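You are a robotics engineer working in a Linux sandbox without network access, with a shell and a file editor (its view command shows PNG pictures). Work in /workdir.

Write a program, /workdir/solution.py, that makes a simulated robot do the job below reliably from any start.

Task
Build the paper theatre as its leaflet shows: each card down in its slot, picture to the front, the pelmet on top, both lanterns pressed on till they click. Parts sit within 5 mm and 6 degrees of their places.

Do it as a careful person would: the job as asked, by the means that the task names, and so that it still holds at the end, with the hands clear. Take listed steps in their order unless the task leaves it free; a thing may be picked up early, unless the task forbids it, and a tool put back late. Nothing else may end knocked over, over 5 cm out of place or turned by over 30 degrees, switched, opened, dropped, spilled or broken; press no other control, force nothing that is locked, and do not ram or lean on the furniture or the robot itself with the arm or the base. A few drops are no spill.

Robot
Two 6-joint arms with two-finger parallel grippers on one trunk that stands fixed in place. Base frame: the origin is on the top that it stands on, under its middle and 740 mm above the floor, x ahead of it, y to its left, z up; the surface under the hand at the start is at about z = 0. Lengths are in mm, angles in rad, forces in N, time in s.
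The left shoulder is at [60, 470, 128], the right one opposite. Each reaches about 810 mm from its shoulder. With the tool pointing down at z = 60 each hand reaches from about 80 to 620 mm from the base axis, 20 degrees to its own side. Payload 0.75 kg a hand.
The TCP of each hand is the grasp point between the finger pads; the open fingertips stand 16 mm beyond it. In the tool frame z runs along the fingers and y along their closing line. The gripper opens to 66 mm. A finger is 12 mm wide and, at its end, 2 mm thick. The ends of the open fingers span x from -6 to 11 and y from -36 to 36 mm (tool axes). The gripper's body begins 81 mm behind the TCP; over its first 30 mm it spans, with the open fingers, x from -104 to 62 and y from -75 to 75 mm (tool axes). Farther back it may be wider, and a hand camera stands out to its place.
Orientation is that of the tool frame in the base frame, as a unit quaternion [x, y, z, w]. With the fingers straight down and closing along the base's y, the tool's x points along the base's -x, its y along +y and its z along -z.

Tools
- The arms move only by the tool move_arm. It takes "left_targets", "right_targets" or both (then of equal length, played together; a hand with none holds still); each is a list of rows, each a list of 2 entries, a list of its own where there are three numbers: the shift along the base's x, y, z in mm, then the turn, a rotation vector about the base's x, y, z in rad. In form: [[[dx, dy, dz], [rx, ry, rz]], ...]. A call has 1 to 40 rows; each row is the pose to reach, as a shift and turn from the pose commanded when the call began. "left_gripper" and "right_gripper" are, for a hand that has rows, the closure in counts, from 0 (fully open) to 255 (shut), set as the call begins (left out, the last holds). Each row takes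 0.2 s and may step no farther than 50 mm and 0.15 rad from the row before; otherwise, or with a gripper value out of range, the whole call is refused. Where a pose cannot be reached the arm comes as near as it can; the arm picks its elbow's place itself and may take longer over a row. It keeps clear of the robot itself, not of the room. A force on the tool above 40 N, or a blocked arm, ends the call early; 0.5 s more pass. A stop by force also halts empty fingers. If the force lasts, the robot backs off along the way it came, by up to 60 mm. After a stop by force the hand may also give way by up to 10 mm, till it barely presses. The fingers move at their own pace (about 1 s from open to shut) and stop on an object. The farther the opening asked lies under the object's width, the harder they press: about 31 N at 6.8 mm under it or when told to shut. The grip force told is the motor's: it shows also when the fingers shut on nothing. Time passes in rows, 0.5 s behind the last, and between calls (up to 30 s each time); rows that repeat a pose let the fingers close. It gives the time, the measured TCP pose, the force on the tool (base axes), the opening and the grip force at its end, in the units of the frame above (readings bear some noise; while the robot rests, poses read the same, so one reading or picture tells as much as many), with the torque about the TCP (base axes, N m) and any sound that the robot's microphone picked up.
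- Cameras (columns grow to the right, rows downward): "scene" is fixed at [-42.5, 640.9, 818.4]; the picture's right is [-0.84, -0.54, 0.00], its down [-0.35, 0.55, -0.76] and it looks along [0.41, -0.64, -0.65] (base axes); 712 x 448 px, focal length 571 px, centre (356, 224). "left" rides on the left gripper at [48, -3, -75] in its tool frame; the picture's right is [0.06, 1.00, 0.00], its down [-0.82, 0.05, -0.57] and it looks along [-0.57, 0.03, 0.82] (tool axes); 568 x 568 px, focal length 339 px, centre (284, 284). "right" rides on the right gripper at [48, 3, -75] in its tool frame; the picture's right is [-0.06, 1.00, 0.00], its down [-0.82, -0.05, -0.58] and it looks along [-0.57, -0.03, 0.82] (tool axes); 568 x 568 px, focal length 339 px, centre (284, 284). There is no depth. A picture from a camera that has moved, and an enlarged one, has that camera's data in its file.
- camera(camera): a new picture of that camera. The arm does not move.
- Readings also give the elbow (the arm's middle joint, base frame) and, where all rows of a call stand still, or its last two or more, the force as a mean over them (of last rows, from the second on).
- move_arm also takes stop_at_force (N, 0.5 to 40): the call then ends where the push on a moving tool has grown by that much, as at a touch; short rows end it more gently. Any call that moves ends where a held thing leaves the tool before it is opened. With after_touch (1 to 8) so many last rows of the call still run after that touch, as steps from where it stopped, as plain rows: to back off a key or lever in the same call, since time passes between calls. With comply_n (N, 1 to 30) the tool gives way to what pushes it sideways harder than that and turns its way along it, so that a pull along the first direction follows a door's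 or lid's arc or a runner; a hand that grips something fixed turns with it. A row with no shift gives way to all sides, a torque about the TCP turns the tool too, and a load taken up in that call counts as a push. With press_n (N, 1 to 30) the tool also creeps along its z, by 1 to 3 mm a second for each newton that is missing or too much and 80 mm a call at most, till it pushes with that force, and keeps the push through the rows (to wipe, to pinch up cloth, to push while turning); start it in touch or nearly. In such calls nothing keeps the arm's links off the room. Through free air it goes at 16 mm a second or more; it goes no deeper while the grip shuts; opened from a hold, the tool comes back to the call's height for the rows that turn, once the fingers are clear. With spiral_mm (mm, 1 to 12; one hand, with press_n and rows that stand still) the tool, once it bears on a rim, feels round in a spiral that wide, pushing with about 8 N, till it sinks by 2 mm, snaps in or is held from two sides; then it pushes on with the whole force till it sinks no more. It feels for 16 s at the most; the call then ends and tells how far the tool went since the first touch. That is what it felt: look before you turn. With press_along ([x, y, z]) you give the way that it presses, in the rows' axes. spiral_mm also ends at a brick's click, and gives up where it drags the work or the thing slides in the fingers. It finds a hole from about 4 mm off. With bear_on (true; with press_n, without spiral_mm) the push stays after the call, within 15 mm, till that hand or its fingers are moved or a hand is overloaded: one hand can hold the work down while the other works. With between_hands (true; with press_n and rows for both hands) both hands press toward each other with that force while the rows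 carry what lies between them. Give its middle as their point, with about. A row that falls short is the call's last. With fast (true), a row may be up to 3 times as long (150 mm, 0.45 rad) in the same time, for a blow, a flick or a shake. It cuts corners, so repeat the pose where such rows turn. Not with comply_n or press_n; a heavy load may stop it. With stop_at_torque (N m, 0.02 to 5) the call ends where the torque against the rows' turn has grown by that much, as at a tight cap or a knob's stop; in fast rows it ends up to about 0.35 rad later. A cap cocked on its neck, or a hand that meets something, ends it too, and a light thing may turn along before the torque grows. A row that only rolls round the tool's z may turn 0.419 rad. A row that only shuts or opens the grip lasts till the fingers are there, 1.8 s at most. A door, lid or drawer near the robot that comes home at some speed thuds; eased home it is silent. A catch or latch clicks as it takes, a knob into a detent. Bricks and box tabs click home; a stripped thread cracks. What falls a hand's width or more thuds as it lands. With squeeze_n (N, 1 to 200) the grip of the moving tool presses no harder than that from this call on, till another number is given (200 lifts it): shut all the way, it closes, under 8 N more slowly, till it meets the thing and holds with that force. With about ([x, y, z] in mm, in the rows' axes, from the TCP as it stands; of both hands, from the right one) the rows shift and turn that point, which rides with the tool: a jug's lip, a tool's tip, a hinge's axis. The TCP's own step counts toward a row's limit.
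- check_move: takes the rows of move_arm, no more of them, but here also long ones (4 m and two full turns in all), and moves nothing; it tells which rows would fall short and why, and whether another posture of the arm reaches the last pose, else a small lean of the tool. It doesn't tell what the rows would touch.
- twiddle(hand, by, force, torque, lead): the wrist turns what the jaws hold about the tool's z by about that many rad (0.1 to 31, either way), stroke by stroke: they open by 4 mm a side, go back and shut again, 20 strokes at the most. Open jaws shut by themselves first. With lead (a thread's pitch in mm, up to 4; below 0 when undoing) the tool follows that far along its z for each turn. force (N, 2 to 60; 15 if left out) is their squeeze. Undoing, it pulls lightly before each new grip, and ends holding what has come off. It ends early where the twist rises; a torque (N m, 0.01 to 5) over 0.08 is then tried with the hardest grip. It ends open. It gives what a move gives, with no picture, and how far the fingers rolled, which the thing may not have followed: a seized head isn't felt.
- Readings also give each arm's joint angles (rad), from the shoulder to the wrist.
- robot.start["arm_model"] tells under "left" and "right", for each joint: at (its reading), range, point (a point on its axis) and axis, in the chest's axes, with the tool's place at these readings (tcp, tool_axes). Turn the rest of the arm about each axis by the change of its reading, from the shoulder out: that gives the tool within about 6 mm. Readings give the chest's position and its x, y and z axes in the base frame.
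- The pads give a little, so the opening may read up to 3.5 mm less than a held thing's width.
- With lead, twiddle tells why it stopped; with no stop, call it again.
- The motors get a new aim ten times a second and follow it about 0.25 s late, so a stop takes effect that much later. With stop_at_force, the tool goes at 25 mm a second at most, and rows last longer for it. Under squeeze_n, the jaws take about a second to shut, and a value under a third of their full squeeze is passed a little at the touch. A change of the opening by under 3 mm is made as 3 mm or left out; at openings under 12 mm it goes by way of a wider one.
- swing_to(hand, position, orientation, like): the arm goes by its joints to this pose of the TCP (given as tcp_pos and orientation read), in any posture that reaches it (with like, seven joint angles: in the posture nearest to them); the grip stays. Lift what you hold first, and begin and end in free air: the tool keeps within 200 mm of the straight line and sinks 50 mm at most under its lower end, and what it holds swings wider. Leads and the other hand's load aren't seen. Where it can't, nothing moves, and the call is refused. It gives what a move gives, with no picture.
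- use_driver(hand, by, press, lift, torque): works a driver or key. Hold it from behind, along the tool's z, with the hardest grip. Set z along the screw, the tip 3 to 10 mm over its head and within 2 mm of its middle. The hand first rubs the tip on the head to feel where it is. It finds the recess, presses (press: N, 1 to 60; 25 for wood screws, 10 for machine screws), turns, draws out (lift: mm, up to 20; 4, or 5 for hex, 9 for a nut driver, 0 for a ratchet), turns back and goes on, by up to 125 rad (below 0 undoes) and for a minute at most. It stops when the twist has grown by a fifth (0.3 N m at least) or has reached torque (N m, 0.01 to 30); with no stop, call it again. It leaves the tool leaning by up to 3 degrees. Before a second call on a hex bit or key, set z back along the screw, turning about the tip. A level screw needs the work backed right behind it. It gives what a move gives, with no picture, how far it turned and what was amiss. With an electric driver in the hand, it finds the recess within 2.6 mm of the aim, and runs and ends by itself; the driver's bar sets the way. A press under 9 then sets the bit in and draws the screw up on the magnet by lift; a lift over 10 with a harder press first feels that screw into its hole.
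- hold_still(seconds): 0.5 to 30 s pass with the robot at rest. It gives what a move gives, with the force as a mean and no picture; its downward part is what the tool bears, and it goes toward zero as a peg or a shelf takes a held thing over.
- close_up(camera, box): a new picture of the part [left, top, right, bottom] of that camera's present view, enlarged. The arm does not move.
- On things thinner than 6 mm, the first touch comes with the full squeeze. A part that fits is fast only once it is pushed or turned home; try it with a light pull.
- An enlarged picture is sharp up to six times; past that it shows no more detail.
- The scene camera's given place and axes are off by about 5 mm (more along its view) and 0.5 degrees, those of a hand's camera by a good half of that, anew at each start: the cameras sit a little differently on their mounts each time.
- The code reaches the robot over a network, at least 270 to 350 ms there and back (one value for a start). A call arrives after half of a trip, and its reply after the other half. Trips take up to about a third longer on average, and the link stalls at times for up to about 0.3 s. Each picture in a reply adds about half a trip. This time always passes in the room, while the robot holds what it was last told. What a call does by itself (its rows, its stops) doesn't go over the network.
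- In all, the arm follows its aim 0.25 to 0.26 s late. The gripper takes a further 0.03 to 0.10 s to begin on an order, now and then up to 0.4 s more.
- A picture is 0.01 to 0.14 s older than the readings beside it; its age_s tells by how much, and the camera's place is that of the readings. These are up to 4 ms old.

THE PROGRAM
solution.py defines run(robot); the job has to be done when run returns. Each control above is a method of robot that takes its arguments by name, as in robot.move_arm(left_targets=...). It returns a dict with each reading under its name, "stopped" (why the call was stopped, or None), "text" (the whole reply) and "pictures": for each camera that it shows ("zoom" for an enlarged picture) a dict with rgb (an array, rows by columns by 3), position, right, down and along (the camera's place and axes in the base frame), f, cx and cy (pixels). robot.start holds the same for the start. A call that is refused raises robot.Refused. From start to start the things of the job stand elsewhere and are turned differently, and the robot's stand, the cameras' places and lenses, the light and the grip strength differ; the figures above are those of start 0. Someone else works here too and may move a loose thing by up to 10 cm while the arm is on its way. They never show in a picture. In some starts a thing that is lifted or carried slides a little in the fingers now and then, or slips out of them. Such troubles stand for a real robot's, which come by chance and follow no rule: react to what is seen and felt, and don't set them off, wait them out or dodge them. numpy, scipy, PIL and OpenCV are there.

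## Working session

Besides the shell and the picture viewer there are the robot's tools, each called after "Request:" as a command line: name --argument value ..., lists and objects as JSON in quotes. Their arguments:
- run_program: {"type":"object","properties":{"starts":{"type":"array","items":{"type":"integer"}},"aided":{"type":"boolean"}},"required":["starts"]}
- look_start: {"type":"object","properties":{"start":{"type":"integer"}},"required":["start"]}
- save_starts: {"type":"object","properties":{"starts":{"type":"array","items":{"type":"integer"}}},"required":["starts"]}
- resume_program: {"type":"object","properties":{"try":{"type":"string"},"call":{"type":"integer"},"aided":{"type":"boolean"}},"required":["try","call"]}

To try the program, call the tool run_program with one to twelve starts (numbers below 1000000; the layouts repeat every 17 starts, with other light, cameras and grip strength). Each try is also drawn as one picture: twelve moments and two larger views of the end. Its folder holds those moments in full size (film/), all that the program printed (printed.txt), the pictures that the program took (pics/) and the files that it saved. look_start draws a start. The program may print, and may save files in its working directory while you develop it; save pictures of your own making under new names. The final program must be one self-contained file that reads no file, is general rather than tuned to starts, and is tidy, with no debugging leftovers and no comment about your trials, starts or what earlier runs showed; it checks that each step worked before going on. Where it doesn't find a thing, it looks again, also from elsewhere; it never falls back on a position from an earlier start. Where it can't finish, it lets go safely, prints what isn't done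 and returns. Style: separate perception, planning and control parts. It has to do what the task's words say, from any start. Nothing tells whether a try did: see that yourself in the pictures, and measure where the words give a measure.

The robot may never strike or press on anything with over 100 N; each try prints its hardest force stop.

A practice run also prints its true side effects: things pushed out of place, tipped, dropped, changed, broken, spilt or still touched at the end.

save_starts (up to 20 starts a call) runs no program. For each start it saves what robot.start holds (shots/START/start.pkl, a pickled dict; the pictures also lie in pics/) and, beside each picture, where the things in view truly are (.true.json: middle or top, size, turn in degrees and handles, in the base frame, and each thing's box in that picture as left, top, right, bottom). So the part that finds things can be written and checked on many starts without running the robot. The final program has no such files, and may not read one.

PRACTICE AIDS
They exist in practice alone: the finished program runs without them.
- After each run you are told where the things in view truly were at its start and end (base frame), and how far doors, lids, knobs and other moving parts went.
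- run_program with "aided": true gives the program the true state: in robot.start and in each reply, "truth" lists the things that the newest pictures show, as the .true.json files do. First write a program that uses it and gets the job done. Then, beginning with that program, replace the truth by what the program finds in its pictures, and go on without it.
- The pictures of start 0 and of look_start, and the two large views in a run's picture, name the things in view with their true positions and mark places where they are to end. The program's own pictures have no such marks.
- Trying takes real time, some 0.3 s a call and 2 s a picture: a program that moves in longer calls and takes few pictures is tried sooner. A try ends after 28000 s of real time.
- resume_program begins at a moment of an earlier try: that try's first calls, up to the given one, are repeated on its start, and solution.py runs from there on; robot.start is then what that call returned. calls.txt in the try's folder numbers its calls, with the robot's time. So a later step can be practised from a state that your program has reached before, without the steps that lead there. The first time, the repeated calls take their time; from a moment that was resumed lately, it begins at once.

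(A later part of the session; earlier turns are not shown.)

```bash
cd /workdir && cat src/j_job.py dev/x3.py
```

```text
# ======================================================================================================
# The job: taking each part to its place
# ======================================================================================================

ATTEMPTS = 7


class Mishap(Trouble):
    """A part is not where it was thought to be."""


class Handling:
    """One arm takes a part up."""

    def __init__(self, crew, part, transfer):
        self.crew, self.world, self.part, self.kind, self.transfer = crew, crew.world, part, part.kind, transfer
        self.arm = crew.arms[transfer.side]
        note('plan', self.kind.name, self.arm.side, 'tilt', np.degrees(np.arccos(-self.transfer.tool(transfer.start)[2, 2])), transfer.height)

    @property
    def held(self):
        return self.arm.tool @ self.transfer.hold

    def over_part(self, gap_over):
        """The tool's pose straight above its grip, with the fingertips this far over the part."""
        taking = self.transfer.tool(self.transfer.start)
        return shifted(taking, Z * (self.part.solid.corners[:, 2].max() - apply(taking, FINGERTIP)[2] + gap_over))

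    def sight_lantern(self):
        """Makes sure from close by that the lantern is still there, and learns its place better."""
        self.arm.follow([self.over_part(30)], rest=2)
        middle = apply(self.part.pose, Z * 7)
        for found in find_lanterns(self.arm.look()[0], self.world.floor_at, middle, 12):
            if found[:3, 2] @ self.part.pose[:3, 2] > 0.9:
                self.transfer.start = found @ inverse(self.part.pose) @ self.transfer.start
                self.part.local = found
                return
        raise Mishap('a lantern is not where it was')

    def take(self):
        arm, transfer = self.arm, self.transfer
        self.crew.travel(arm, posture(arm.calibration, raised(self.over_part(0), self.world.ceiling())), 28, rest=1)
        if self.kind is LANTERN:
            self.sight_lantern()
        taking = transfer.tool(transfer.start)
        arm.follow([self.over_part(14)])
        if arm.lower(FINGERTIP, apply(taking, FINGERTIP), slack=1.3, steer=0.5) > 5:
            raise Mishap(f'something is in the way of taking the {self.kind.name}')
        arm.grip(0, 3)
        note('gripped', arm.opening, arm.miss(taking, FINGERTIP) * [1, 1, 1, 57, 57, 57])
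        if not self.holds():
            raise Mishap(f'the {self.kind.name} is not where it was')
        slide = gap(np.eye(4), inverse(self.held) @ transfer.start)
        transfer.hold = transfer.hold @ twist(slide * [0, 1, 1, 1, 0, 0])
        arm.follow([shifted(arm.tool, Z * 18)], step=6, free=False, rest=0)
        self.world.things.remove(self.part)

    def holds(self):
        return -2.2 < self.arm.opening - self.kind.thickness < 2.5


class Righting(Handling):
    """Sets a lying lantern on its base, or lays it where that can be done."""

    def __init__(self, crew, part):
        transfer, self.goal = plan_righting(crew.world, crew.calibrations(), part)
        super().__init__(crew, part, transfer)
        note('righting', self.goal[:3, 3], self.goal[:3, 2])

    def carry_out(self):
        arm = self.arm
        self.take()
        tool = self.transfer.tool(self.goal)
        self.crew.travel(arm, posture(arm.calibration, raised(tool, self.world.ceiling())), None, rest=0)
        arm.follow([shifted(tool, Z * 14)])
        arm.lower(FINGERTIP, apply(tool, FINGERTIP) - Z * 1.0, slack=0.8, steer=0.3)
        arm.grip(self.kind.opening + 6, 4)
        self.crew.rise(arm)


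class Errand(Handling):
    """One arm takes a part to its place on the stage, while the other arm's camera watches."""

    def __init__(self, crew, part, place):
        self.place = place
        self.stage = crew.world.stage.pose    # as the carrying arm has it
        self.tie = np.eye(4)                  # from the watching arm's world to the carrying arm's
        super().__init__(crew, part, plan_transfer(crew.world, crew.calibrations(), part, self.goal))
        self.viewer = crew.other(self.arm)

    @property
    def goal(self):
        return self.stage @ self.place

    @property
    def mouth(self):
        """The frame in which the part's foot is at the origin just as it begins to go in."""
        return self.goal @ pose(self.kind.foot + Z * self.kind.depth)

    @property
    def foot(self):
        return apply(self.transfer.hold, self.kind.foot)

    def progress(self):
        return apply(inverse(self.mouth) @ self.arm.tool, self.foot)

    def tool_over_goal(self, gap_under, aside=0.0):
        """The tool's pose with the part this far short of entering."""
        return self.transfer.tool(self.goal @ pose([aside, 0, self.kind.depth + gap_under]))

    def vantage(self):
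        hover = self.tool_over_goal(HOVER)
        hiders = self.world.solids(self.part, self.world.stage) + hand_solids(hover, self.kind.thickness)
        edges = self.kind.edges.moved(hover @ self.transfer.hold)
        for joints in vantages(self.world, self.viewer.calibration, edges, hiders, self.transfer.placing):
            return joints
        raise Trouble(f'the place of the {self.kind.name} cannot be watched')

    def watch(self, where, green=False):
        """The other camera's view, enlarged round the part at this pose."""
        corners = self.kind.solid.corners
        view = self.viewer.look(apply(where, corners + 22 * unit(corners - corners.mean(0))), green)[0]
        view.camera = self.tie @ view.camera
        return view

    def hiders(self, viewer):
        return self.crew.hiders(viewer) + [self.kind.solid.moved(self.held)]

    def see_stage(self):
        self.watched = find_stage(self.viewer.look()[0], self.world.stage.pose, self.world.free_slots(), self.hiders(self.viewer))
        if self.watched is None:
            raise Trouble('the stage is not seen')
        self.stage = self.world.stage.local = level(self.watched)
        self.tie = self.stage @ inverse(self.watched)

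    def confirm_stage(self):
        self.own_view = self.arm.look()[0]
        self.stage = confirm_stage(self.own_view, self.stage, self.world.free_slots(), self.hiders(self.arm))
        self.tie = self.stage @ inverse(self.watched)

    def adopt(self, hold, share):
        note('  held', gap(np.eye(4), inverse(self.transfer.hold) @ hold) * [1, 1, 1, 57, 57, 57], share)
        if share < 0.4:
            raise Trouble(f'the {self.kind.name} is not seen in the hand')
        self.transfer.hold = hold

    def let_go(self):
        self.arm.grip(self.kind.opening)
        self.part.board, self.part.local = self.world.stage, self.place
        self.world.things.append(self.part)
        self.crew.rise(self.arm)

    def fetch(self):
        crew, viewer, transfer = self.crew, self.viewer, self.transfer
        vantage = self.vantage()
        if apart(arm_points(viewer.calibration, vantage), transfer.taking):
            crew.travel(viewer, vantage, rest=0)
        elif not apart(arm_points(viewer.calibration, viewer.joints), np.r_[transfer.taking, transfer.placing]):
            crew.park(viewer)
        self.take()
        self.carry()
        if np.abs(viewer.joints - vantage).max() > 0.15:
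            crew.travel(viewer, vantage, make_way=False, rest=0)

    def withdraw(self):
        self.arm.follow([shifted(self.arm.tool, Z * 15)], step=8, free=False, rest=0)

    def carry_out(self):
        self.fetch()
        for attempt in range(ATTEMPTS):
            self.measure()
            if self.enter(attempt):
                break
            self.withdraw()
        else:
            raise Trouble(f'the {self.kind.name} does not go in')
        self.let_go()
        self.check()


class CardErrand(Errand):
    def beside_goal(self):
        return self.transfer.aloft(self.goal @ pose(-X * 12))

    def carry(self):
        self.arm.follow([self.transfer.aloft(self.transfer.start), self.beside_goal()], step=30, rest=2)

    def withdraw(self):
        super().withdraw()
        self.arm.follow([self.transfer.aloft(self.goal), self.beside_goal()], step=12, free=False, rest=3)

    def see_hold(self):
        view = self.watch(self.held, self.kind.green)
        self.adopt(*find_held(view, self.kind, self.arm.tool, self.transfer.hold, self.crew.hiders(self.viewer)))

    def measure(self):
        """Finds the stage with both cameras, and the card in the hand."""
        arm, transfer = self.arm, self.transfer
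        transfer.hold, _ = find_plane(arm.look()[0], self.kind, arm.tool, transfer.hold, finger_solids(arm.tool, arm.opening))
        self.see_stage()
        arm.follow([transfer.aloft(self.goal), self.tool_over_goal(HOVER + 16)], step=15, rest=3)
        self.confirm_stage()
        self.see_hold()

    def seated(self):
        self.see_hold()
        off = gap(self.goal, self.held)
        note('  home', off * [1, 1, 1, 57, 57, 57])
        return off[2] + np.linalg.norm(off[3:5]) * self.kind.tab / 2 < TAB_DEPTH / 2

    def enter(self, attempt):
        """Lowers the card to its slot and, where it sticks, strokes it along the slot. Tells whether it went in."""
        arm, mouth, foot = self.arm, self.mouth, self.foot
        aside = (0, 0, 1, -1, 0, 2, -2)[attempt]
        arm.trim(self.tool_over_goal(3, aside), foot, mouth[:3, 0])
        arm.lower(foot, apply(mouth, -Z * 5), slack=0.8)
        for stroke in ARM_SIGN[arm.side] * np.array([3, 3, -4, -4, 4, 4]):
            if self.progress()[2] > -3.5:
                arm.nudge(foot, mouth[:3, :3] @ [1.5 * (aside - self.progress()[0]), stroke, -0.7])
                note('    stroke', self.progress())
        if self.progress()[2] > -3.5:
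            return False
        arm.lower(foot, apply(mouth, -Z * (TAB_DEPTH - 0.5)), steer=0.5)
        return self.seated()

    def check(self):
        found, share = find_standing(self.watch(self.goal, self.kind.green), self.kind, self.goal, self.crew.hiders(self.viewer, self.part))
        note('placed', self.kind.name, gap(self.goal, found) * [1, 1, 1, 57, 57, 57], share)


class PelmetErrand(CardErrand):
    def enter(self, attempt):
        return False


class LanternErrand(Errand):
    def carry(self):
        self.crew.travel(self.arm, posture(self.arm.calibration, self.tool_over_goal(45)), None, make_way=False, rest=2)

    def withdraw(self):
        super().withdraw()
        self.arm.follow([self.tool_over_goal(45)], step=12, free=False, rest=2)

    def see_hold(self):
        self.adopt(*find_held_lantern([self.own_view, self.watch(self.held)], self.arm.tool, self.transfer.hold))

    def measure(self):
        self.see_stage()
        self.arm.follow([self.tool_over_goal(HOVER + 12)], step=15, rest=3)
        self.confirm_stage()
        self.see_hold()

    def enter(self, attempt):
        return False

    def check(self):
        pass


class Builder:
    def __init__(self, robot):
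        self.crew = Crew(robot)
        self.world = self.crew.world
        self.leads = []    # where lanterns were last seen or set down

    def spot_lantern(self):
        """Looks for a loose lantern: where one was last, then before the pelmet's rack and the stage."""
        world, crew = self.world, self.crew
        world.things = [thing for thing in world.things if thing.kind is not LANTERN or thing.board is world.stage]
        taken = [thing.pose[:3, 3] for thing in world.things if thing.kind is LANTERN]
        places = [apply(world.pelmet.board.pose, [x, y, 0]) for x, y in ((-80, 0), (-140, 90), (-120, -90))]
        places += [apply(world.stage.pose, [x, y, 0]) for x, y in ((-130, -50), (0, -50), (-130, 80))]
        for place in self.leads[:1] + places:
            arm = crew.arm_beside(pose(place))
            goal = next(vantages(world, arm.calibration, Edges.of([ring(70, 0) + place], 15), [], elevations=(50, 62)), None)
            if goal is None:
                continue
            crew.travel(arm, goal)
            found = [Thing(LANTERN, where) for where in find_lanterns(arm.look()[0], world.floor_at, place, 200)
                     if all(np.linalg.norm(where[:3, 3] - peg) > 12 for peg in taken)]
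            if found:
                world.things += found
                found.sort(key=lambda lantern: (not upright(lantern.pose), np.linalg.norm(lantern.pose[:3, 3] - place)))
                self.leads = [lantern.pose[:3, 3] for lantern in found]
                return found[0]
        raise Trouble('a lantern is nowhere in sight')

    def fit_lantern(self, peg):
        for _ in range(8):
            lantern = self.spot_lantern()
            try:
                if upright(lantern.pose):
                    LanternErrand(self.crew, lantern, pose([*peg, 0])).carry_out()
                    self.leads.pop(0)
                    return
                righting = Righting(self.crew, lantern)
                righting.carry_out()
                self.leads[0] = righting.goal[:3, 3]
            except Mishap as mishap:
                note('MISHAP', mishap)
                for arm in self.crew.arms.values():
                    self.crew.rise(arm)
        raise Trouble('a lantern cannot be taken')

    def build(self):
        Survey(self.crew).carry_out()
        for peg in PEGS:
            self.fit_lantern(peg)
        for part, (_, _, _, slot) in zip(self.world.cards, CARD_STEPS):
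            CardErrand(self.crew, part, pose([*slot, 0])).carry_out()
        PelmetErrand(self.crew, self.world.pelmet, pose(PELMET_PLACE)).carry_out()


def run(robot):
    Builder(robot).build()
def _zoom(e, point, r=22):
    e.viewer.look(point + box([-r, r], [-r, r], [-r, r]) * 0.7)

def _lantern_enter(self, attempt):
    arm, mouth, foot = self.arm, self.mouth, self.foot
    first = self.place[1, 3] > 0
    for dx, dy in ((0, 0), (1.5, 0), (0, 1.5), (-1.5, 0), (0, -1.5), (0, 0) if first else (1.8, 1.8)):
        off = mouth[:3, :3] @ [dx, dy, 0]
        arm.trim(shifted(self.tool_over_goal(4), off), foot, mouth[:3, 0])
        before = self.progress()
        arm.lower(foot, apply(mouth, -Z * 6) + off, slack=0.8, steer=0.4)
        note('PEG', dx, dy, before, self.progress())
        _zoom(self, mouth[:3, 3])
        if (dx, dy) in ((0, -1.5),) or True: last = (dx, dy)
        if (dx, dy) == (1.8, 1.8) or ((dx, dy) == (0, 0) and 'again' in locals()): break
        again = True
        arm.follow([shifted(arm.tool, Z * 16)], step=8, free=False, rest=1)
    for force in (12, 20, 30):
        opts = dict(spiral_mm=4) if not first and force == 12 else {}
        r = arm.link.call('move_arm', **{f'{arm.side}_targets': [[[0, 0, 0], [0, 0, 0]]] * 12}, press_n=force, press_along=[0, 0, -1], **opts)
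        arm.aim = arm.joints
        note('PRESS', force, opts, self.progress(), arm.miss(self.tool_over_goal(0), foot)[3:] * 57, arm.read('contact_force'), r['stopped'], {k: v for k, v in r.items() if 'sound' in k}, r['text'][-260:].replace('\n', ' | '))
        _zoom(self, mouth[:3, 3])
        if 'click' in r['text']: break
    return True
LanternErrand.enter = _lantern_enter
LanternErrand.check = lambda self: _zoom(self, self.mouth[:3, 3])

def _pelmet_enter(self, attempt):
    arm, mouth, foot = self.arm, self.mouth, self.foot
    def tool(x, z, tilt): return self.transfer.tool(mouth @ pose([x, 0, z], turn(-Y * np.radians(tilt))) @ pose(Z * 12))
    def look():
        for y in (75, -75): _zoom(self, apply(mouth, [0, y, 0]), 30)
    tilt = (0, 8, 14, 8, 5, 14, 8)[attempt]
    leans = [gap(c.pose, find_standing(self.watch(c.pose), c.kind, c.pose, self.crew.hiders(self.viewer, c))[0])[4] * 57 for c in self.world.cards[-2:]]
    x0 = -3.4 if tilt else 0
    arm.trim(tool(x0, 4, tilt), foot, mouth[:3, 0])
    note('AT', tilt, 'leans', np.array(leans), self.progress(), arm.miss(tool(x0, 4, tilt), foot)[3:] * 57)
    arm.lower(foot, apply(mouth, [x0, 0, -4]), slack=0.7, steer=0.3)
    look()
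    if tilt:
        for k in range(8):
            if self.progress()[0] > 4.5: break
            arm.nudge(foot, mouth[:3, :3] @ [2.0, -0.4 * self.progress()[1], -0.3]); note('    drag', self.progress(), arm.read('contact_force'))
        look()
        for k in range(3):
            miss = arm.miss(tool(0, 0, 0), foot)
            arm.nudge(foot, miss[:3] * [0.6, 0.5, 0], miss[3:] * [0, 1 / (3 - k), 0]); note('    untilt', self.progress(), miss[3:] * 57)
        look()
    arm.lower(foot, apply(mouth, -Z * 11.5), steer=0.5)
    ok = self.seated(); note('PELMET', tilt, ok, self.progress())
    look()
    return ok and attempt >= 4
PelmetErrand.enter = _pelmet_enter

def _build(self):
    Survey(self.crew).carry_out()
    try:
        for peg in PEGS: self.fit_lantern(peg)
    except Trouble as t:
        note('TROUBLE', t); print(t)
        for arm in self.crew.arms.values(): arm.grip(40); self.crew.rise(arm)
    for part, (_, _, _, slot) in list(zip(self.world.cards, CARD_STEPS))[-2:]:
        CardErrand(self.crew, part, pose([*slot, 0])).carry_out()
    PelmetErrand(self.crew, self.world.pelmet, pose(PELMET_PLACE)).carry_out()
Builder.build = _build
```

```bash
cd /workdir && cat src/g_plan.py src/b_chain.py src/c_solid.py
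```

```text
# ======================================================================================================
# Planning: where things are, how to take them and where to look from
# ======================================================================================================

ARM_SIGN = {'left': 1, 'right': -1}
FULL_OPENING = 66.0
HOVER = 4.0             # between a part and its place, before it goes in
HEADROOM = 20.0         # between a travelling hand and the tallest thing
ELBOW_ROOM = 555.0      # how far to either side an elbow may go, for the sake of the walls
TRUNK = Solid.round(np.r_[ring(40, 0), ring(40, 900)][::4])
TABLE = Solid.round(box([-500, 1000], [-1000, 1000], [-50, 0]))
WALLS = [Solid.round(box([-500, 1000], [sign * 640, sign * 700], [0, 900])) for sign in (1, -1)]
ARM_BASES = [Solid.round(np.vstack(rings)[::4] + [60, sign * 470, 0]) for sign in (1, -1)
             for rings in ((ring(105, 0), ring(105, 10), ring(62, 82)), (ring(50, 82), ring(50, 160)))]
FIXTURES = [TRUNK, TABLE] + WALLS + ARM_BASES


class Trouble(Exception):
    """A step could not be done."""


@dataclass(eq=False)
class Thing:
    """A board on the table, or a part and the board that it stands on."""
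    kind: object
    local: np.ndarray
    board: object = None

    @property
    def pose(self):
        return self.local if self.board is None else self.board.pose @ self.local

    @property
    def solid(self):
        return self.kind.solid.moved(self.pose)


class World:
    def __init__(self):
        self.stage, self.cards, self.pelmet, self.things, self.surveyed = None, [], None, [], False

    def floor_at(self, point):
        """The height of the board, or of the table, that lies under a point."""
        boards = [thing for thing in self.things if isinstance(thing.kind, Board)]
        return max([0.0] + [board.kind.height for board in boards if board.solid.distance(np.r_[point[:2], 8][None], 1) < 0])

    def solids(self, *without):
        return [thing.solid for thing in self.things if thing not in without]

    def obstacles(self, *without):
        return FIXTURES + self.solids(*without)

    def free_slots(self):
        return [(card.kind, step[3]) for card, step in zip(self.cards, CARD_STEPS) if card.board is not self.stage]

    def ceiling(self):
        tallest = max(card.height for card, *_ in CARD_STEPS) + STAGE_TOP
        return max([tallest] + [solid.corners[:, 2].max() for solid in self.solids()]) + HEADROOM


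def clearance(points, solids, limit=25.0):
    return min(solid.distance(points, limit) for solid in solids)


def between(start, end, step):
    """Poses along the straight way, without the first."""
    way = gap(start, end)
    count = max(1, int(np.ceil(max(np.linalg.norm(way[:3]), 300 * np.linalg.norm(way[3:])) / step)))
    return [nudged(start, way * i / count) for i in range(1, count + 1)]


def swept(skin, poses, step=15.0):
    along = poses[:1] + [at for start, end in zip(poses, poses[1:]) for at in between(start, end, step)]
    return np.vstack([apply(at, skin) for at in along])


def raised(tool, ceiling):
    """The tool's pose, straight up from this one, at which the whole hand is over the ceiling."""
    return shifted(tool, Z * max(0.0, ceiling - apply(tool, FINGERTIP)[2] + 10))


def elbow_span(calibration, joints):
    return abs(calibration.chain.walk(joints)[1][2, 1])


def posture(calibration, tool):
    """The joint angles for a tool pose, with the elbow up and bent and the wrist well away from straight, or None."""
    wrist = apply(tool, [0, 0, -200]) - calibration.chain.points[0]
    waist = np.arctan2(wrist[1], wrist[0])
    roll = (waist - np.arctan2(-tool[1, 0], -tool[0, 0]) + np.pi) % (2 * np.pi) - np.pi
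    mirror = np.sign(calibration.chain.axes[0, 2])
    joints = calibration.joints(tool, np.array([mirror * waist, 0, 1.6, 0, 1.4, mirror * np.clip(roll, -2.8, 2.8)]))
    if joints is None or joints[2] < 0.55 or joints[4] < 0.3 or abs(joints[3]) > 1.6:
        return None
    limits = calibration.chain.limits
    within = (joints > limits[:, 0] + 0.12).all() and (joints < limits[:, 1] - 0.12).all()
    return joints if within and elbow_span(calibration, joints) < ELBOW_ROOM else None


def arm_points(calibration, joints):
    """A sparse cloud over the hand and along the arm's links."""
    _, places, _ = calibration.chain.walk(joints)
    links = np.r_[np.linspace(places[1], places[2], 5), np.linspace(places[2], places[4], 8)]
    return np.r_[links, apply(calibration.tool(joints), hand_skin(FULL_OPENING)[::12])]


def apart(points, others):
    return cdist(points, others).min(initial=np.inf) > 65


def straight(calibration, joints, tools, step):
    """The joint angles that take the tool through these poses in straight lines."""
    path = []
    for start, end in zip([calibration.tool(joints)] + tools, tools):
        for tool in between(start, end, step):
            joints = calibration.joints(tool, joints)
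            if joints is None:
                raise Trouble('an arm cannot reach that far')
            path.append(joints)
    return path


def route(world, calibration, start, goal):
    """The joint angles that take an empty hand from one posture to another, over everything where it has to."""
    obstacles, skin = world.obstacles(), hand_skin(FULL_OPENING)
    ends = [calibration.tool(start), calibration.tool(goal)]
    room = min([25] + [clearance(apply(tool, skin), obstacles, 35) - 8 for tool in ends])
    span = max(ELBOW_ROOM, elbow_span(calibration, start)) + 8
    ceilings = [0] * world.surveyed + [world.ceiling() + extra for extra in (0, 30, 70)]
    for by_hub, ceiling in itertools.product((False, True), ceilings):
        try:
            up, down = [[joints] + straight(calibration, joints, [raised(tool, ceiling)], 40)
                        for joints, tool in zip((start, goal), ends)]
        except Trouble:
            continue
        halfway = (up[-1] + down[-1]) / 2
        stops = [up[-1]] + [np.r_[min(halfway[0], 0.9), -0.1, 1.6, 0, 1.6, halfway[5]]] * by_hub + [down[-1]]
        across = [joints for first, last in zip(stops, stops[1:])
                  for joints in np.linspace(first, last, int(np.abs(first - last).max() / 0.11) + 3)]
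        path = up + across + down[::-1]
        if (clearance(swept(skin, [calibration.tool(joints) for joints in across], 30), obstacles) >= max(room, 12)
                and max(elbow_span(calibration, joints) for joints in path) < span):
            return [joints for before, joints in zip(path, path[1:]) if np.abs(joints - before).max() > 1e-4] or [goal]
    raise Trouble('an arm has no clear way')


def looking(calibration, target, azimuth_deg, elevation_deg, distance, lift_deg=0.0, roll_deg=0.0):
    """The tool pose whose camera sees the target from the front, or from this far round to the left of it."""
    azimuth, elevation, lift, roll = np.radians([azimuth_deg, elevation_deg, lift_deg, roll_deg])
    along = np.array([np.cos(azimuth) * np.cos(elevation), -np.sin(azimuth) * np.cos(elevation), -np.sin(elevation)])
    right = unit(np.cross(Z, along))
    rotation = np.c_[right, np.cross(along, right), along] @ turn(Z * roll) @ turn(-X * lift)
    return pose(target - along * distance, rotation) @ inverse(calibration.mount)


def free_posture(world, calibration, tool):
    """The joint angles for a pose at which the hand and arm are well clear of everything, or None."""
    hand = apply(tool, hand_skin(FULL_OPENING))
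    lowest = 60 if world.surveyed else world.ceiling()
    if hand[:, 0].min() < -70 or hand[:, 2].min() < lowest or clearance(hand, world.obstacles(), 35) < 35:
        return None
    joints = posture(calibration, tool)
    if joints is None or abs(joints[5]) > 2.4 or posture(calibration, raised(tool, world.ceiling())) is None:
        return None
    return joints if TRUNK.distance(arm_points(calibration, joints)[:13], 60) >= 60 else None


def vantages(world, calibration, edges, solids, avoid=np.zeros((0, 3)), elevations=(22, 34, 48)):
    """Postures from which these edges are seen well, the best first. The arm keeps clear of the points to avoid."""
    target, ranked = (edges.points.min(0) + edges.points.max(0)) / 2, []
    for azimuth, elevation, distance in itertools.product(range(-70, 71, 14), elevations, (190, 240, 300, 370, 450)):
        eye = (looking(calibration, target, azimuth, elevation, distance) @ calibration.mount)[:3, 3]
        merit = edges.seen_from(eye, solids + [TRUNK]).mean() - (azimuth / 90) ** 2 - distance / 1500 - elevation / 250
        ranked += [(merit - abs(roll) / 1500, azimuth, elevation, distance, roll) for roll in (0, -55, 55)]
    for _, azimuth, elevation, distance, roll in sorted(ranked, reverse=True):
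        tool = looking(calibration, target, azimuth, elevation, distance, 8, roll)
        eye = (tool @ calibration.mount)[:3, 3]
        if edges.seen_from(eye, finger_solids(tool, FULL_OPENING)).mean() < 0.85:
            continue
        joints = free_posture(world, calibration, tool)
        if joints is not None and apart(arm_points(calibration, joints), avoid):
            yield joints


def survey_postures(world, calibration, sign, stage):
    """Postures that see the stage from near by, each as unlike the earlier ones as may be."""
    options = []
    for azimuth, elevation, roll in itertools.product((20, 45, 65, 80, 95, 110), (33, 43, 55, 70), (0, -40, 40)):
        tools = (looking(calibration, stage[:3, 3], sign * azimuth, elevation, distance, 10, roll)
                 for distance in (260, 300, 340, 390, 440))
        postures = (free_posture(world, calibration, tool) for tool in tools)
        options += itertools.islice((joints for joints in postures if joints is not None), 1)
    chosen = [np.mean(options, axis=0)]
    while options:
        novelty = cdist(options, chosen).min(1)
        chosen.append(options.pop(novelty.argmax() if len(chosen) > 1 else novelty.argmin()))
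        yield chosen[-1]


def pinching(point, sign, tilt):
    """The tool's pose in a card's frame, with the fingertips at this point. The hand leans toward its own side."""
    rotation = turn(-X * sign * tilt) @ np.c_[sign * Y, sign * X, -Z]
    return pose(point, rotation) @ pose(-FINGERTIP)


@dataclass
class Transfer:
    """How a part goes from where it stands to its place."""
    side: str
    hold: np.ndarray     # the part's pose in the tool's frame
    start: np.ndarray    # the part's pose as it is taken
    height: float = 0.0          # of the part's frame while it is carried
    taking: np.ndarray = None    # clouds of where the arm passes as it takes the part, and as it places it
    placing: np.ndarray = None

    def tool(self, where):
        return where @ inverse(self.hold)

    def aloft(self, where):
        return self.tool(shifted(where, Z * (self.height - where[2, 3])))


def access(world, calibration, tool, part, most=6.0):
    """How much room the hand has as it comes straight down to a pose, less a toll for a stretched or twisted arm,
    and the arm's postures there and above. None if it is out of reach."""
    path, postures = [tool, raised(tool, world.ceiling())], []
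    for at in path:
        postures.append(posture(calibration, at))
        if postures[-1] is None:
            return None
    room = clearance(swept(hand_skin(part.kind.opening), path), world.obstacles(part), most)
    return room - 4 * max(0.0, 1.0 - min(joints[2] for joints in postures)) - 0.2 * abs(postures[0][5]), postures


def plan_transfer(world, calibrations, part, goal):
    """The arm, grip, tilt and carrying height that leave the most room."""
    kind, ranked = part.kind, []
    for (side, calibration), (rank, point), tilt in itertools.product(calibrations.items(), enumerate(kind.grips), kind.tilts):
        grip = pinching(point, ARM_SIGN[side], tilt)
        placing = access(world, calibration, goal @ grip, part)
        for start in (part.pose @ pose(rotation=turn(Z * yaw)) for yaw in kind.yaws if placing):
            taking = access(world, calibration, start @ grip, part)
            if taking:
                merit = min(taking[0], placing[0]) + 0.1 * taking[0] - 3.6 * tilt - 0.3 * rank
                ranked.append((merit, Transfer(side, inverse(grip), start), taking[1], placing[1]))
    tallest = max(thing.solid.corners[:, 2].max() for thing in world.things if world.stage in (thing, thing.board))
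    for _, transfer, taking, placing in sorted(ranked, key=lambda entry: -entry[0]):
        calibration = calibrations[transfer.side]
        load = np.r_[hand_skin(kind.opening)[::3], apply(transfer.hold, kind.skin)]
        for transfer.height in np.arange(tallest + TAB_DEPTH + 22, world.ceiling() + 45, 10):
            way = [transfer.aloft(transfer.start), transfer.aloft(goal)]
            if clearance(swept(load, way), world.obstacles(part)) >= 18:
                break
        aloft = [posture(calibration, tool) for tool in way]
        if all(joints is not None for joints in aloft):
            transfer.taking = np.vstack([arm_points(calibration, joints) for joints in taking + aloft[:1]])
            transfer.placing = np.vstack([arm_points(calibration, joints) for joints in placing + aloft[1:]])
            return transfer
    raise Trouble(f'neither arm can take the {kind.name} to its place')


def upright(where):
    return where[2, 2] > 0.9


def clearings(world, part, room):
    """Spots on the table before the stage that have this much room."""
    spots = [apply(world.stage.pose, [x, y, -STAGE_TOP]) for x in (-125, -165) for y in (-40, -100, 0, 60, 150)]
    others = [solid for solid in world.obstacles(part) if solid is not TABLE]
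    return [spot for spot in spots if clearance(np.array([spot + 10 * Z]), others, room) >= room]


def lying_grip(lean_deg, flip):
    """The tool's pose in the frame of a lying lantern, with the hand leaning toward its cap."""
    rotation = turn(Y * np.radians(lean_deg)) @ np.c_[flip * Z, -flip * Y, X]
    return pose(Z * 7 + 3.5 * rotation[:, 2], rotation) @ pose(-FINGERTIP)


def plan_righting(world, calibrations, part):
    """How to take a lying lantern and the pose to set it down in: steep enough to fall on its base, or else
    lying again, where the hand can lean toward its cap."""
    obstacles = world.obstacles(part)

    def ease(side, tool):
        """Above zero where the hand can come down to this pose."""
        if clearance(apply(tool, BODY_SKIN), obstacles) < 10:
            return -1.0
        reached = access(world, calibrations[side], shifted(tool, Z * 3), part, 3)
        return reached[0] - 0.3 / reached[1][0][4] if reached else -1.0

    sides = sorted(calibrations, key=lambda side: -ARM_SIGN[side] * part.pose[1, 3])
    grips = [(lean, side, lying_grip(lean, flip)) for side in sides for lean in (45, 35, 25, 15, 0, -15, -30) for flip in (1, -1)]
    grips = [(lean, side, grip) for lean, side, grip in grips if ease(side, part.pose @ grip) > 0]
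    ways = [(min(lean + tilt, 90), side, grip) for lean, side, grip in grips for tilt in (50, 40) if lean + tilt > 62]
    ways += [(0, side, grip) for lean, side, grip in sorted(grips, key=lambda entry: abs(entry[0]))]
    for rise, side, grip in ways:
        ranked = []
        for spot, heading in itertools.product(clearings(world, part, 40)[:3], LANTERN.yaws):
            goal = resting(*spot[:2], 0.0, heading) @ pose(Z * 7, turn(-Y * np.radians(rise))) @ pose(-Z * 7)
            goal = shifted(goal, -Z * apply(goal, LANTERN.body)[:, 2].min())
            tools = [goal @ grip] if rise else [goal @ grip, goal @ lying_grip(35, -1)]
            ranked.append((min(ease(side, tool) for tool in tools), goal))
        merit, goal = max(ranked, key=lambda entry: entry[0], default=(0, None))
        if merit > 0:
            return Transfer(side, inverse(grip), part.pose), goal
    raise Trouble('a lantern lies out of reach')
class Chain:
    """The kinematics of one arm, as its motors read it."""

    def __init__(self, model, chest):
        moving = [i for i, axis in enumerate(model['axis']) if np.any(axis)]
        self.moving = moving
        self.rest = np.array(model['at'])[moving]
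        self.limits = np.array(model['range'])[moving]
        self.points = apply(chest, np.array(model['point'])[moving])
        self.axes = unit(np.array(model['axis'])[moving]) @ chest[:3, :3].T
        self.home = chest @ pose(model['tcp'], Rotation.from_matrix(np.array(model['tool_axes']).T).as_matrix())

    def walk(self, joints):
        """The tool's pose, and each joint's place and axis."""
        carry, points, axes = np.eye(4), [], []
        for point, axis, angle in zip(self.points, self.axes, joints - self.rest):
            points.append(apply(carry, point))
            axes.append(carry[:3, :3] @ axis)
            rotation = turn(axis * angle)
            carry = carry @ pose(point - rotation @ point, rotation)
        return carry @ self.home, np.array(points), np.array(axes)

    def forward(self, joints):
        return self.walk(joints)[0]

    def jacobian(self, joints):
        tool, points, axes = self.walk(joints)
        return tool, np.c_[np.cross(axes, tool[:3, 3] - points), axes].T

    def solve(self, target, seed):
        """The joint angles near the seed that reach the target, or None."""
        joints, scale = np.array(seed, float), np.r_[1, 1, 1, 200, 200, 200]
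        for _ in range(40):
            tool, jacobian = self.jacobian(joints)
            error, jacobian = gap(tool, target) * scale, jacobian * scale[:, None]
            if np.abs(error).max() < 0.01:
                return joints
            step = np.linalg.solve(jacobian.T @ jacobian + np.eye(6), jacobian.T @ error)
            step *= min(1.0, 0.3 / np.abs(step).max())
            joints = np.clip(joints + step, self.limits[:, 0], self.limits[:, 1])
        return None
@dataclass
class Solid:
    """A convex body."""
    planes: np.ndarray
    corners: np.ndarray

    @staticmethod
    def round(points):
        hull = ConvexHull(np.asarray(points, float))
        return Solid(np.unique(hull.equations.round(3), axis=0), hull.points[hull.vertices])

    def moved(self, matrix):
        return Solid(self.planes @ inverse(matrix), apply(matrix, self.corners))

    def skin(self, step):
        """Points along the body's edges and across its faces."""
        pairs = {tuple(sorted(pair)) for face in ConvexHull(self.corners).simplices
                 for pair in itertools.combinations(face, 2)}
        points = np.r_[self.corners, Edges.of([self.corners[list(pair)] for pair in pairs], step).points]
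        return points[np.unique((points / step).round(), axis=0, return_index=True)[1]]

    def distance(self, points, limit):
        """How far the nearest of the points is, up to the limit."""
        near = points[((points > self.corners.min(0) - limit) & (points < self.corners.max(0) + limit)).all(1)]
        return (near @ self.planes[:, :3].T + self.planes[:, 3]).max(1).min(initial=limit)

    def hides(self, eye, points, margin):
        """Whether the body, grown by the margin, stands between the eye and each point."""
        room = margin - self.planes[:, :3] @ eye - self.planes[:, 3]
        rate = (points - eye) @ self.planes[:, :3].T
        crossing = room / np.where(np.abs(rate) < 1e-9, 1e-9, rate)
        enters = np.where(rate < 0, crossing, 0).max(1)
        leaves = np.where(rate >= 0, crossing, 1).min(1)
        return np.maximum(enters, 0) < np.minimum(leaves, 1)


def box(x, y, z):
    return np.array(list(itertools.product(x, y, z)), float)


@dataclass
class Edges:
    """Points on edges, with the edges' directions. Seen from outside, the darker side lies to the left."""
    points: np.ndarray
    along: np.ndarray
    floor: np.ndarray

    @staticmethod
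    def of(lines, step, floor=0.0):
        """Samples polylines. The floor is the share of the bright side's tone under which all counts as dark."""
        points, along = [], []
        for line in lines:
            line = np.asarray(line, float)
            for start, end in zip(line, line[1:]):
                count = max(1, round(np.linalg.norm(end - start) / step))
                points += [start + (end - start) * (i + 0.5) / count for i in range(count)]
                along += [unit(end - start)] * count
        return Edges(np.array(points), np.array(along), np.full(len(points), floor))

    def __add__(self, other):
        return Edges(np.r_[self.points, other.points], np.r_[self.along, other.along], np.r_[self.floor, other.floor])

    def __getitem__(self, chosen):
        return Edges(self.points[chosen], self.along[chosen], self.floor[chosen])

    def __len__(self):
        return len(self.points)

    def seen_from(self, eye, solids, margin=1.5):
        hidden = [solid.hides(eye, self.points, margin) for solid in solids]
        return ~np.any(hidden, axis=0) if hidden else np.ones(len(self), bool)

    def moved(self, matrix):
        return Edges(apply(matrix, self.points), self.along @ matrix[:3, :3].T, self.floor)
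```

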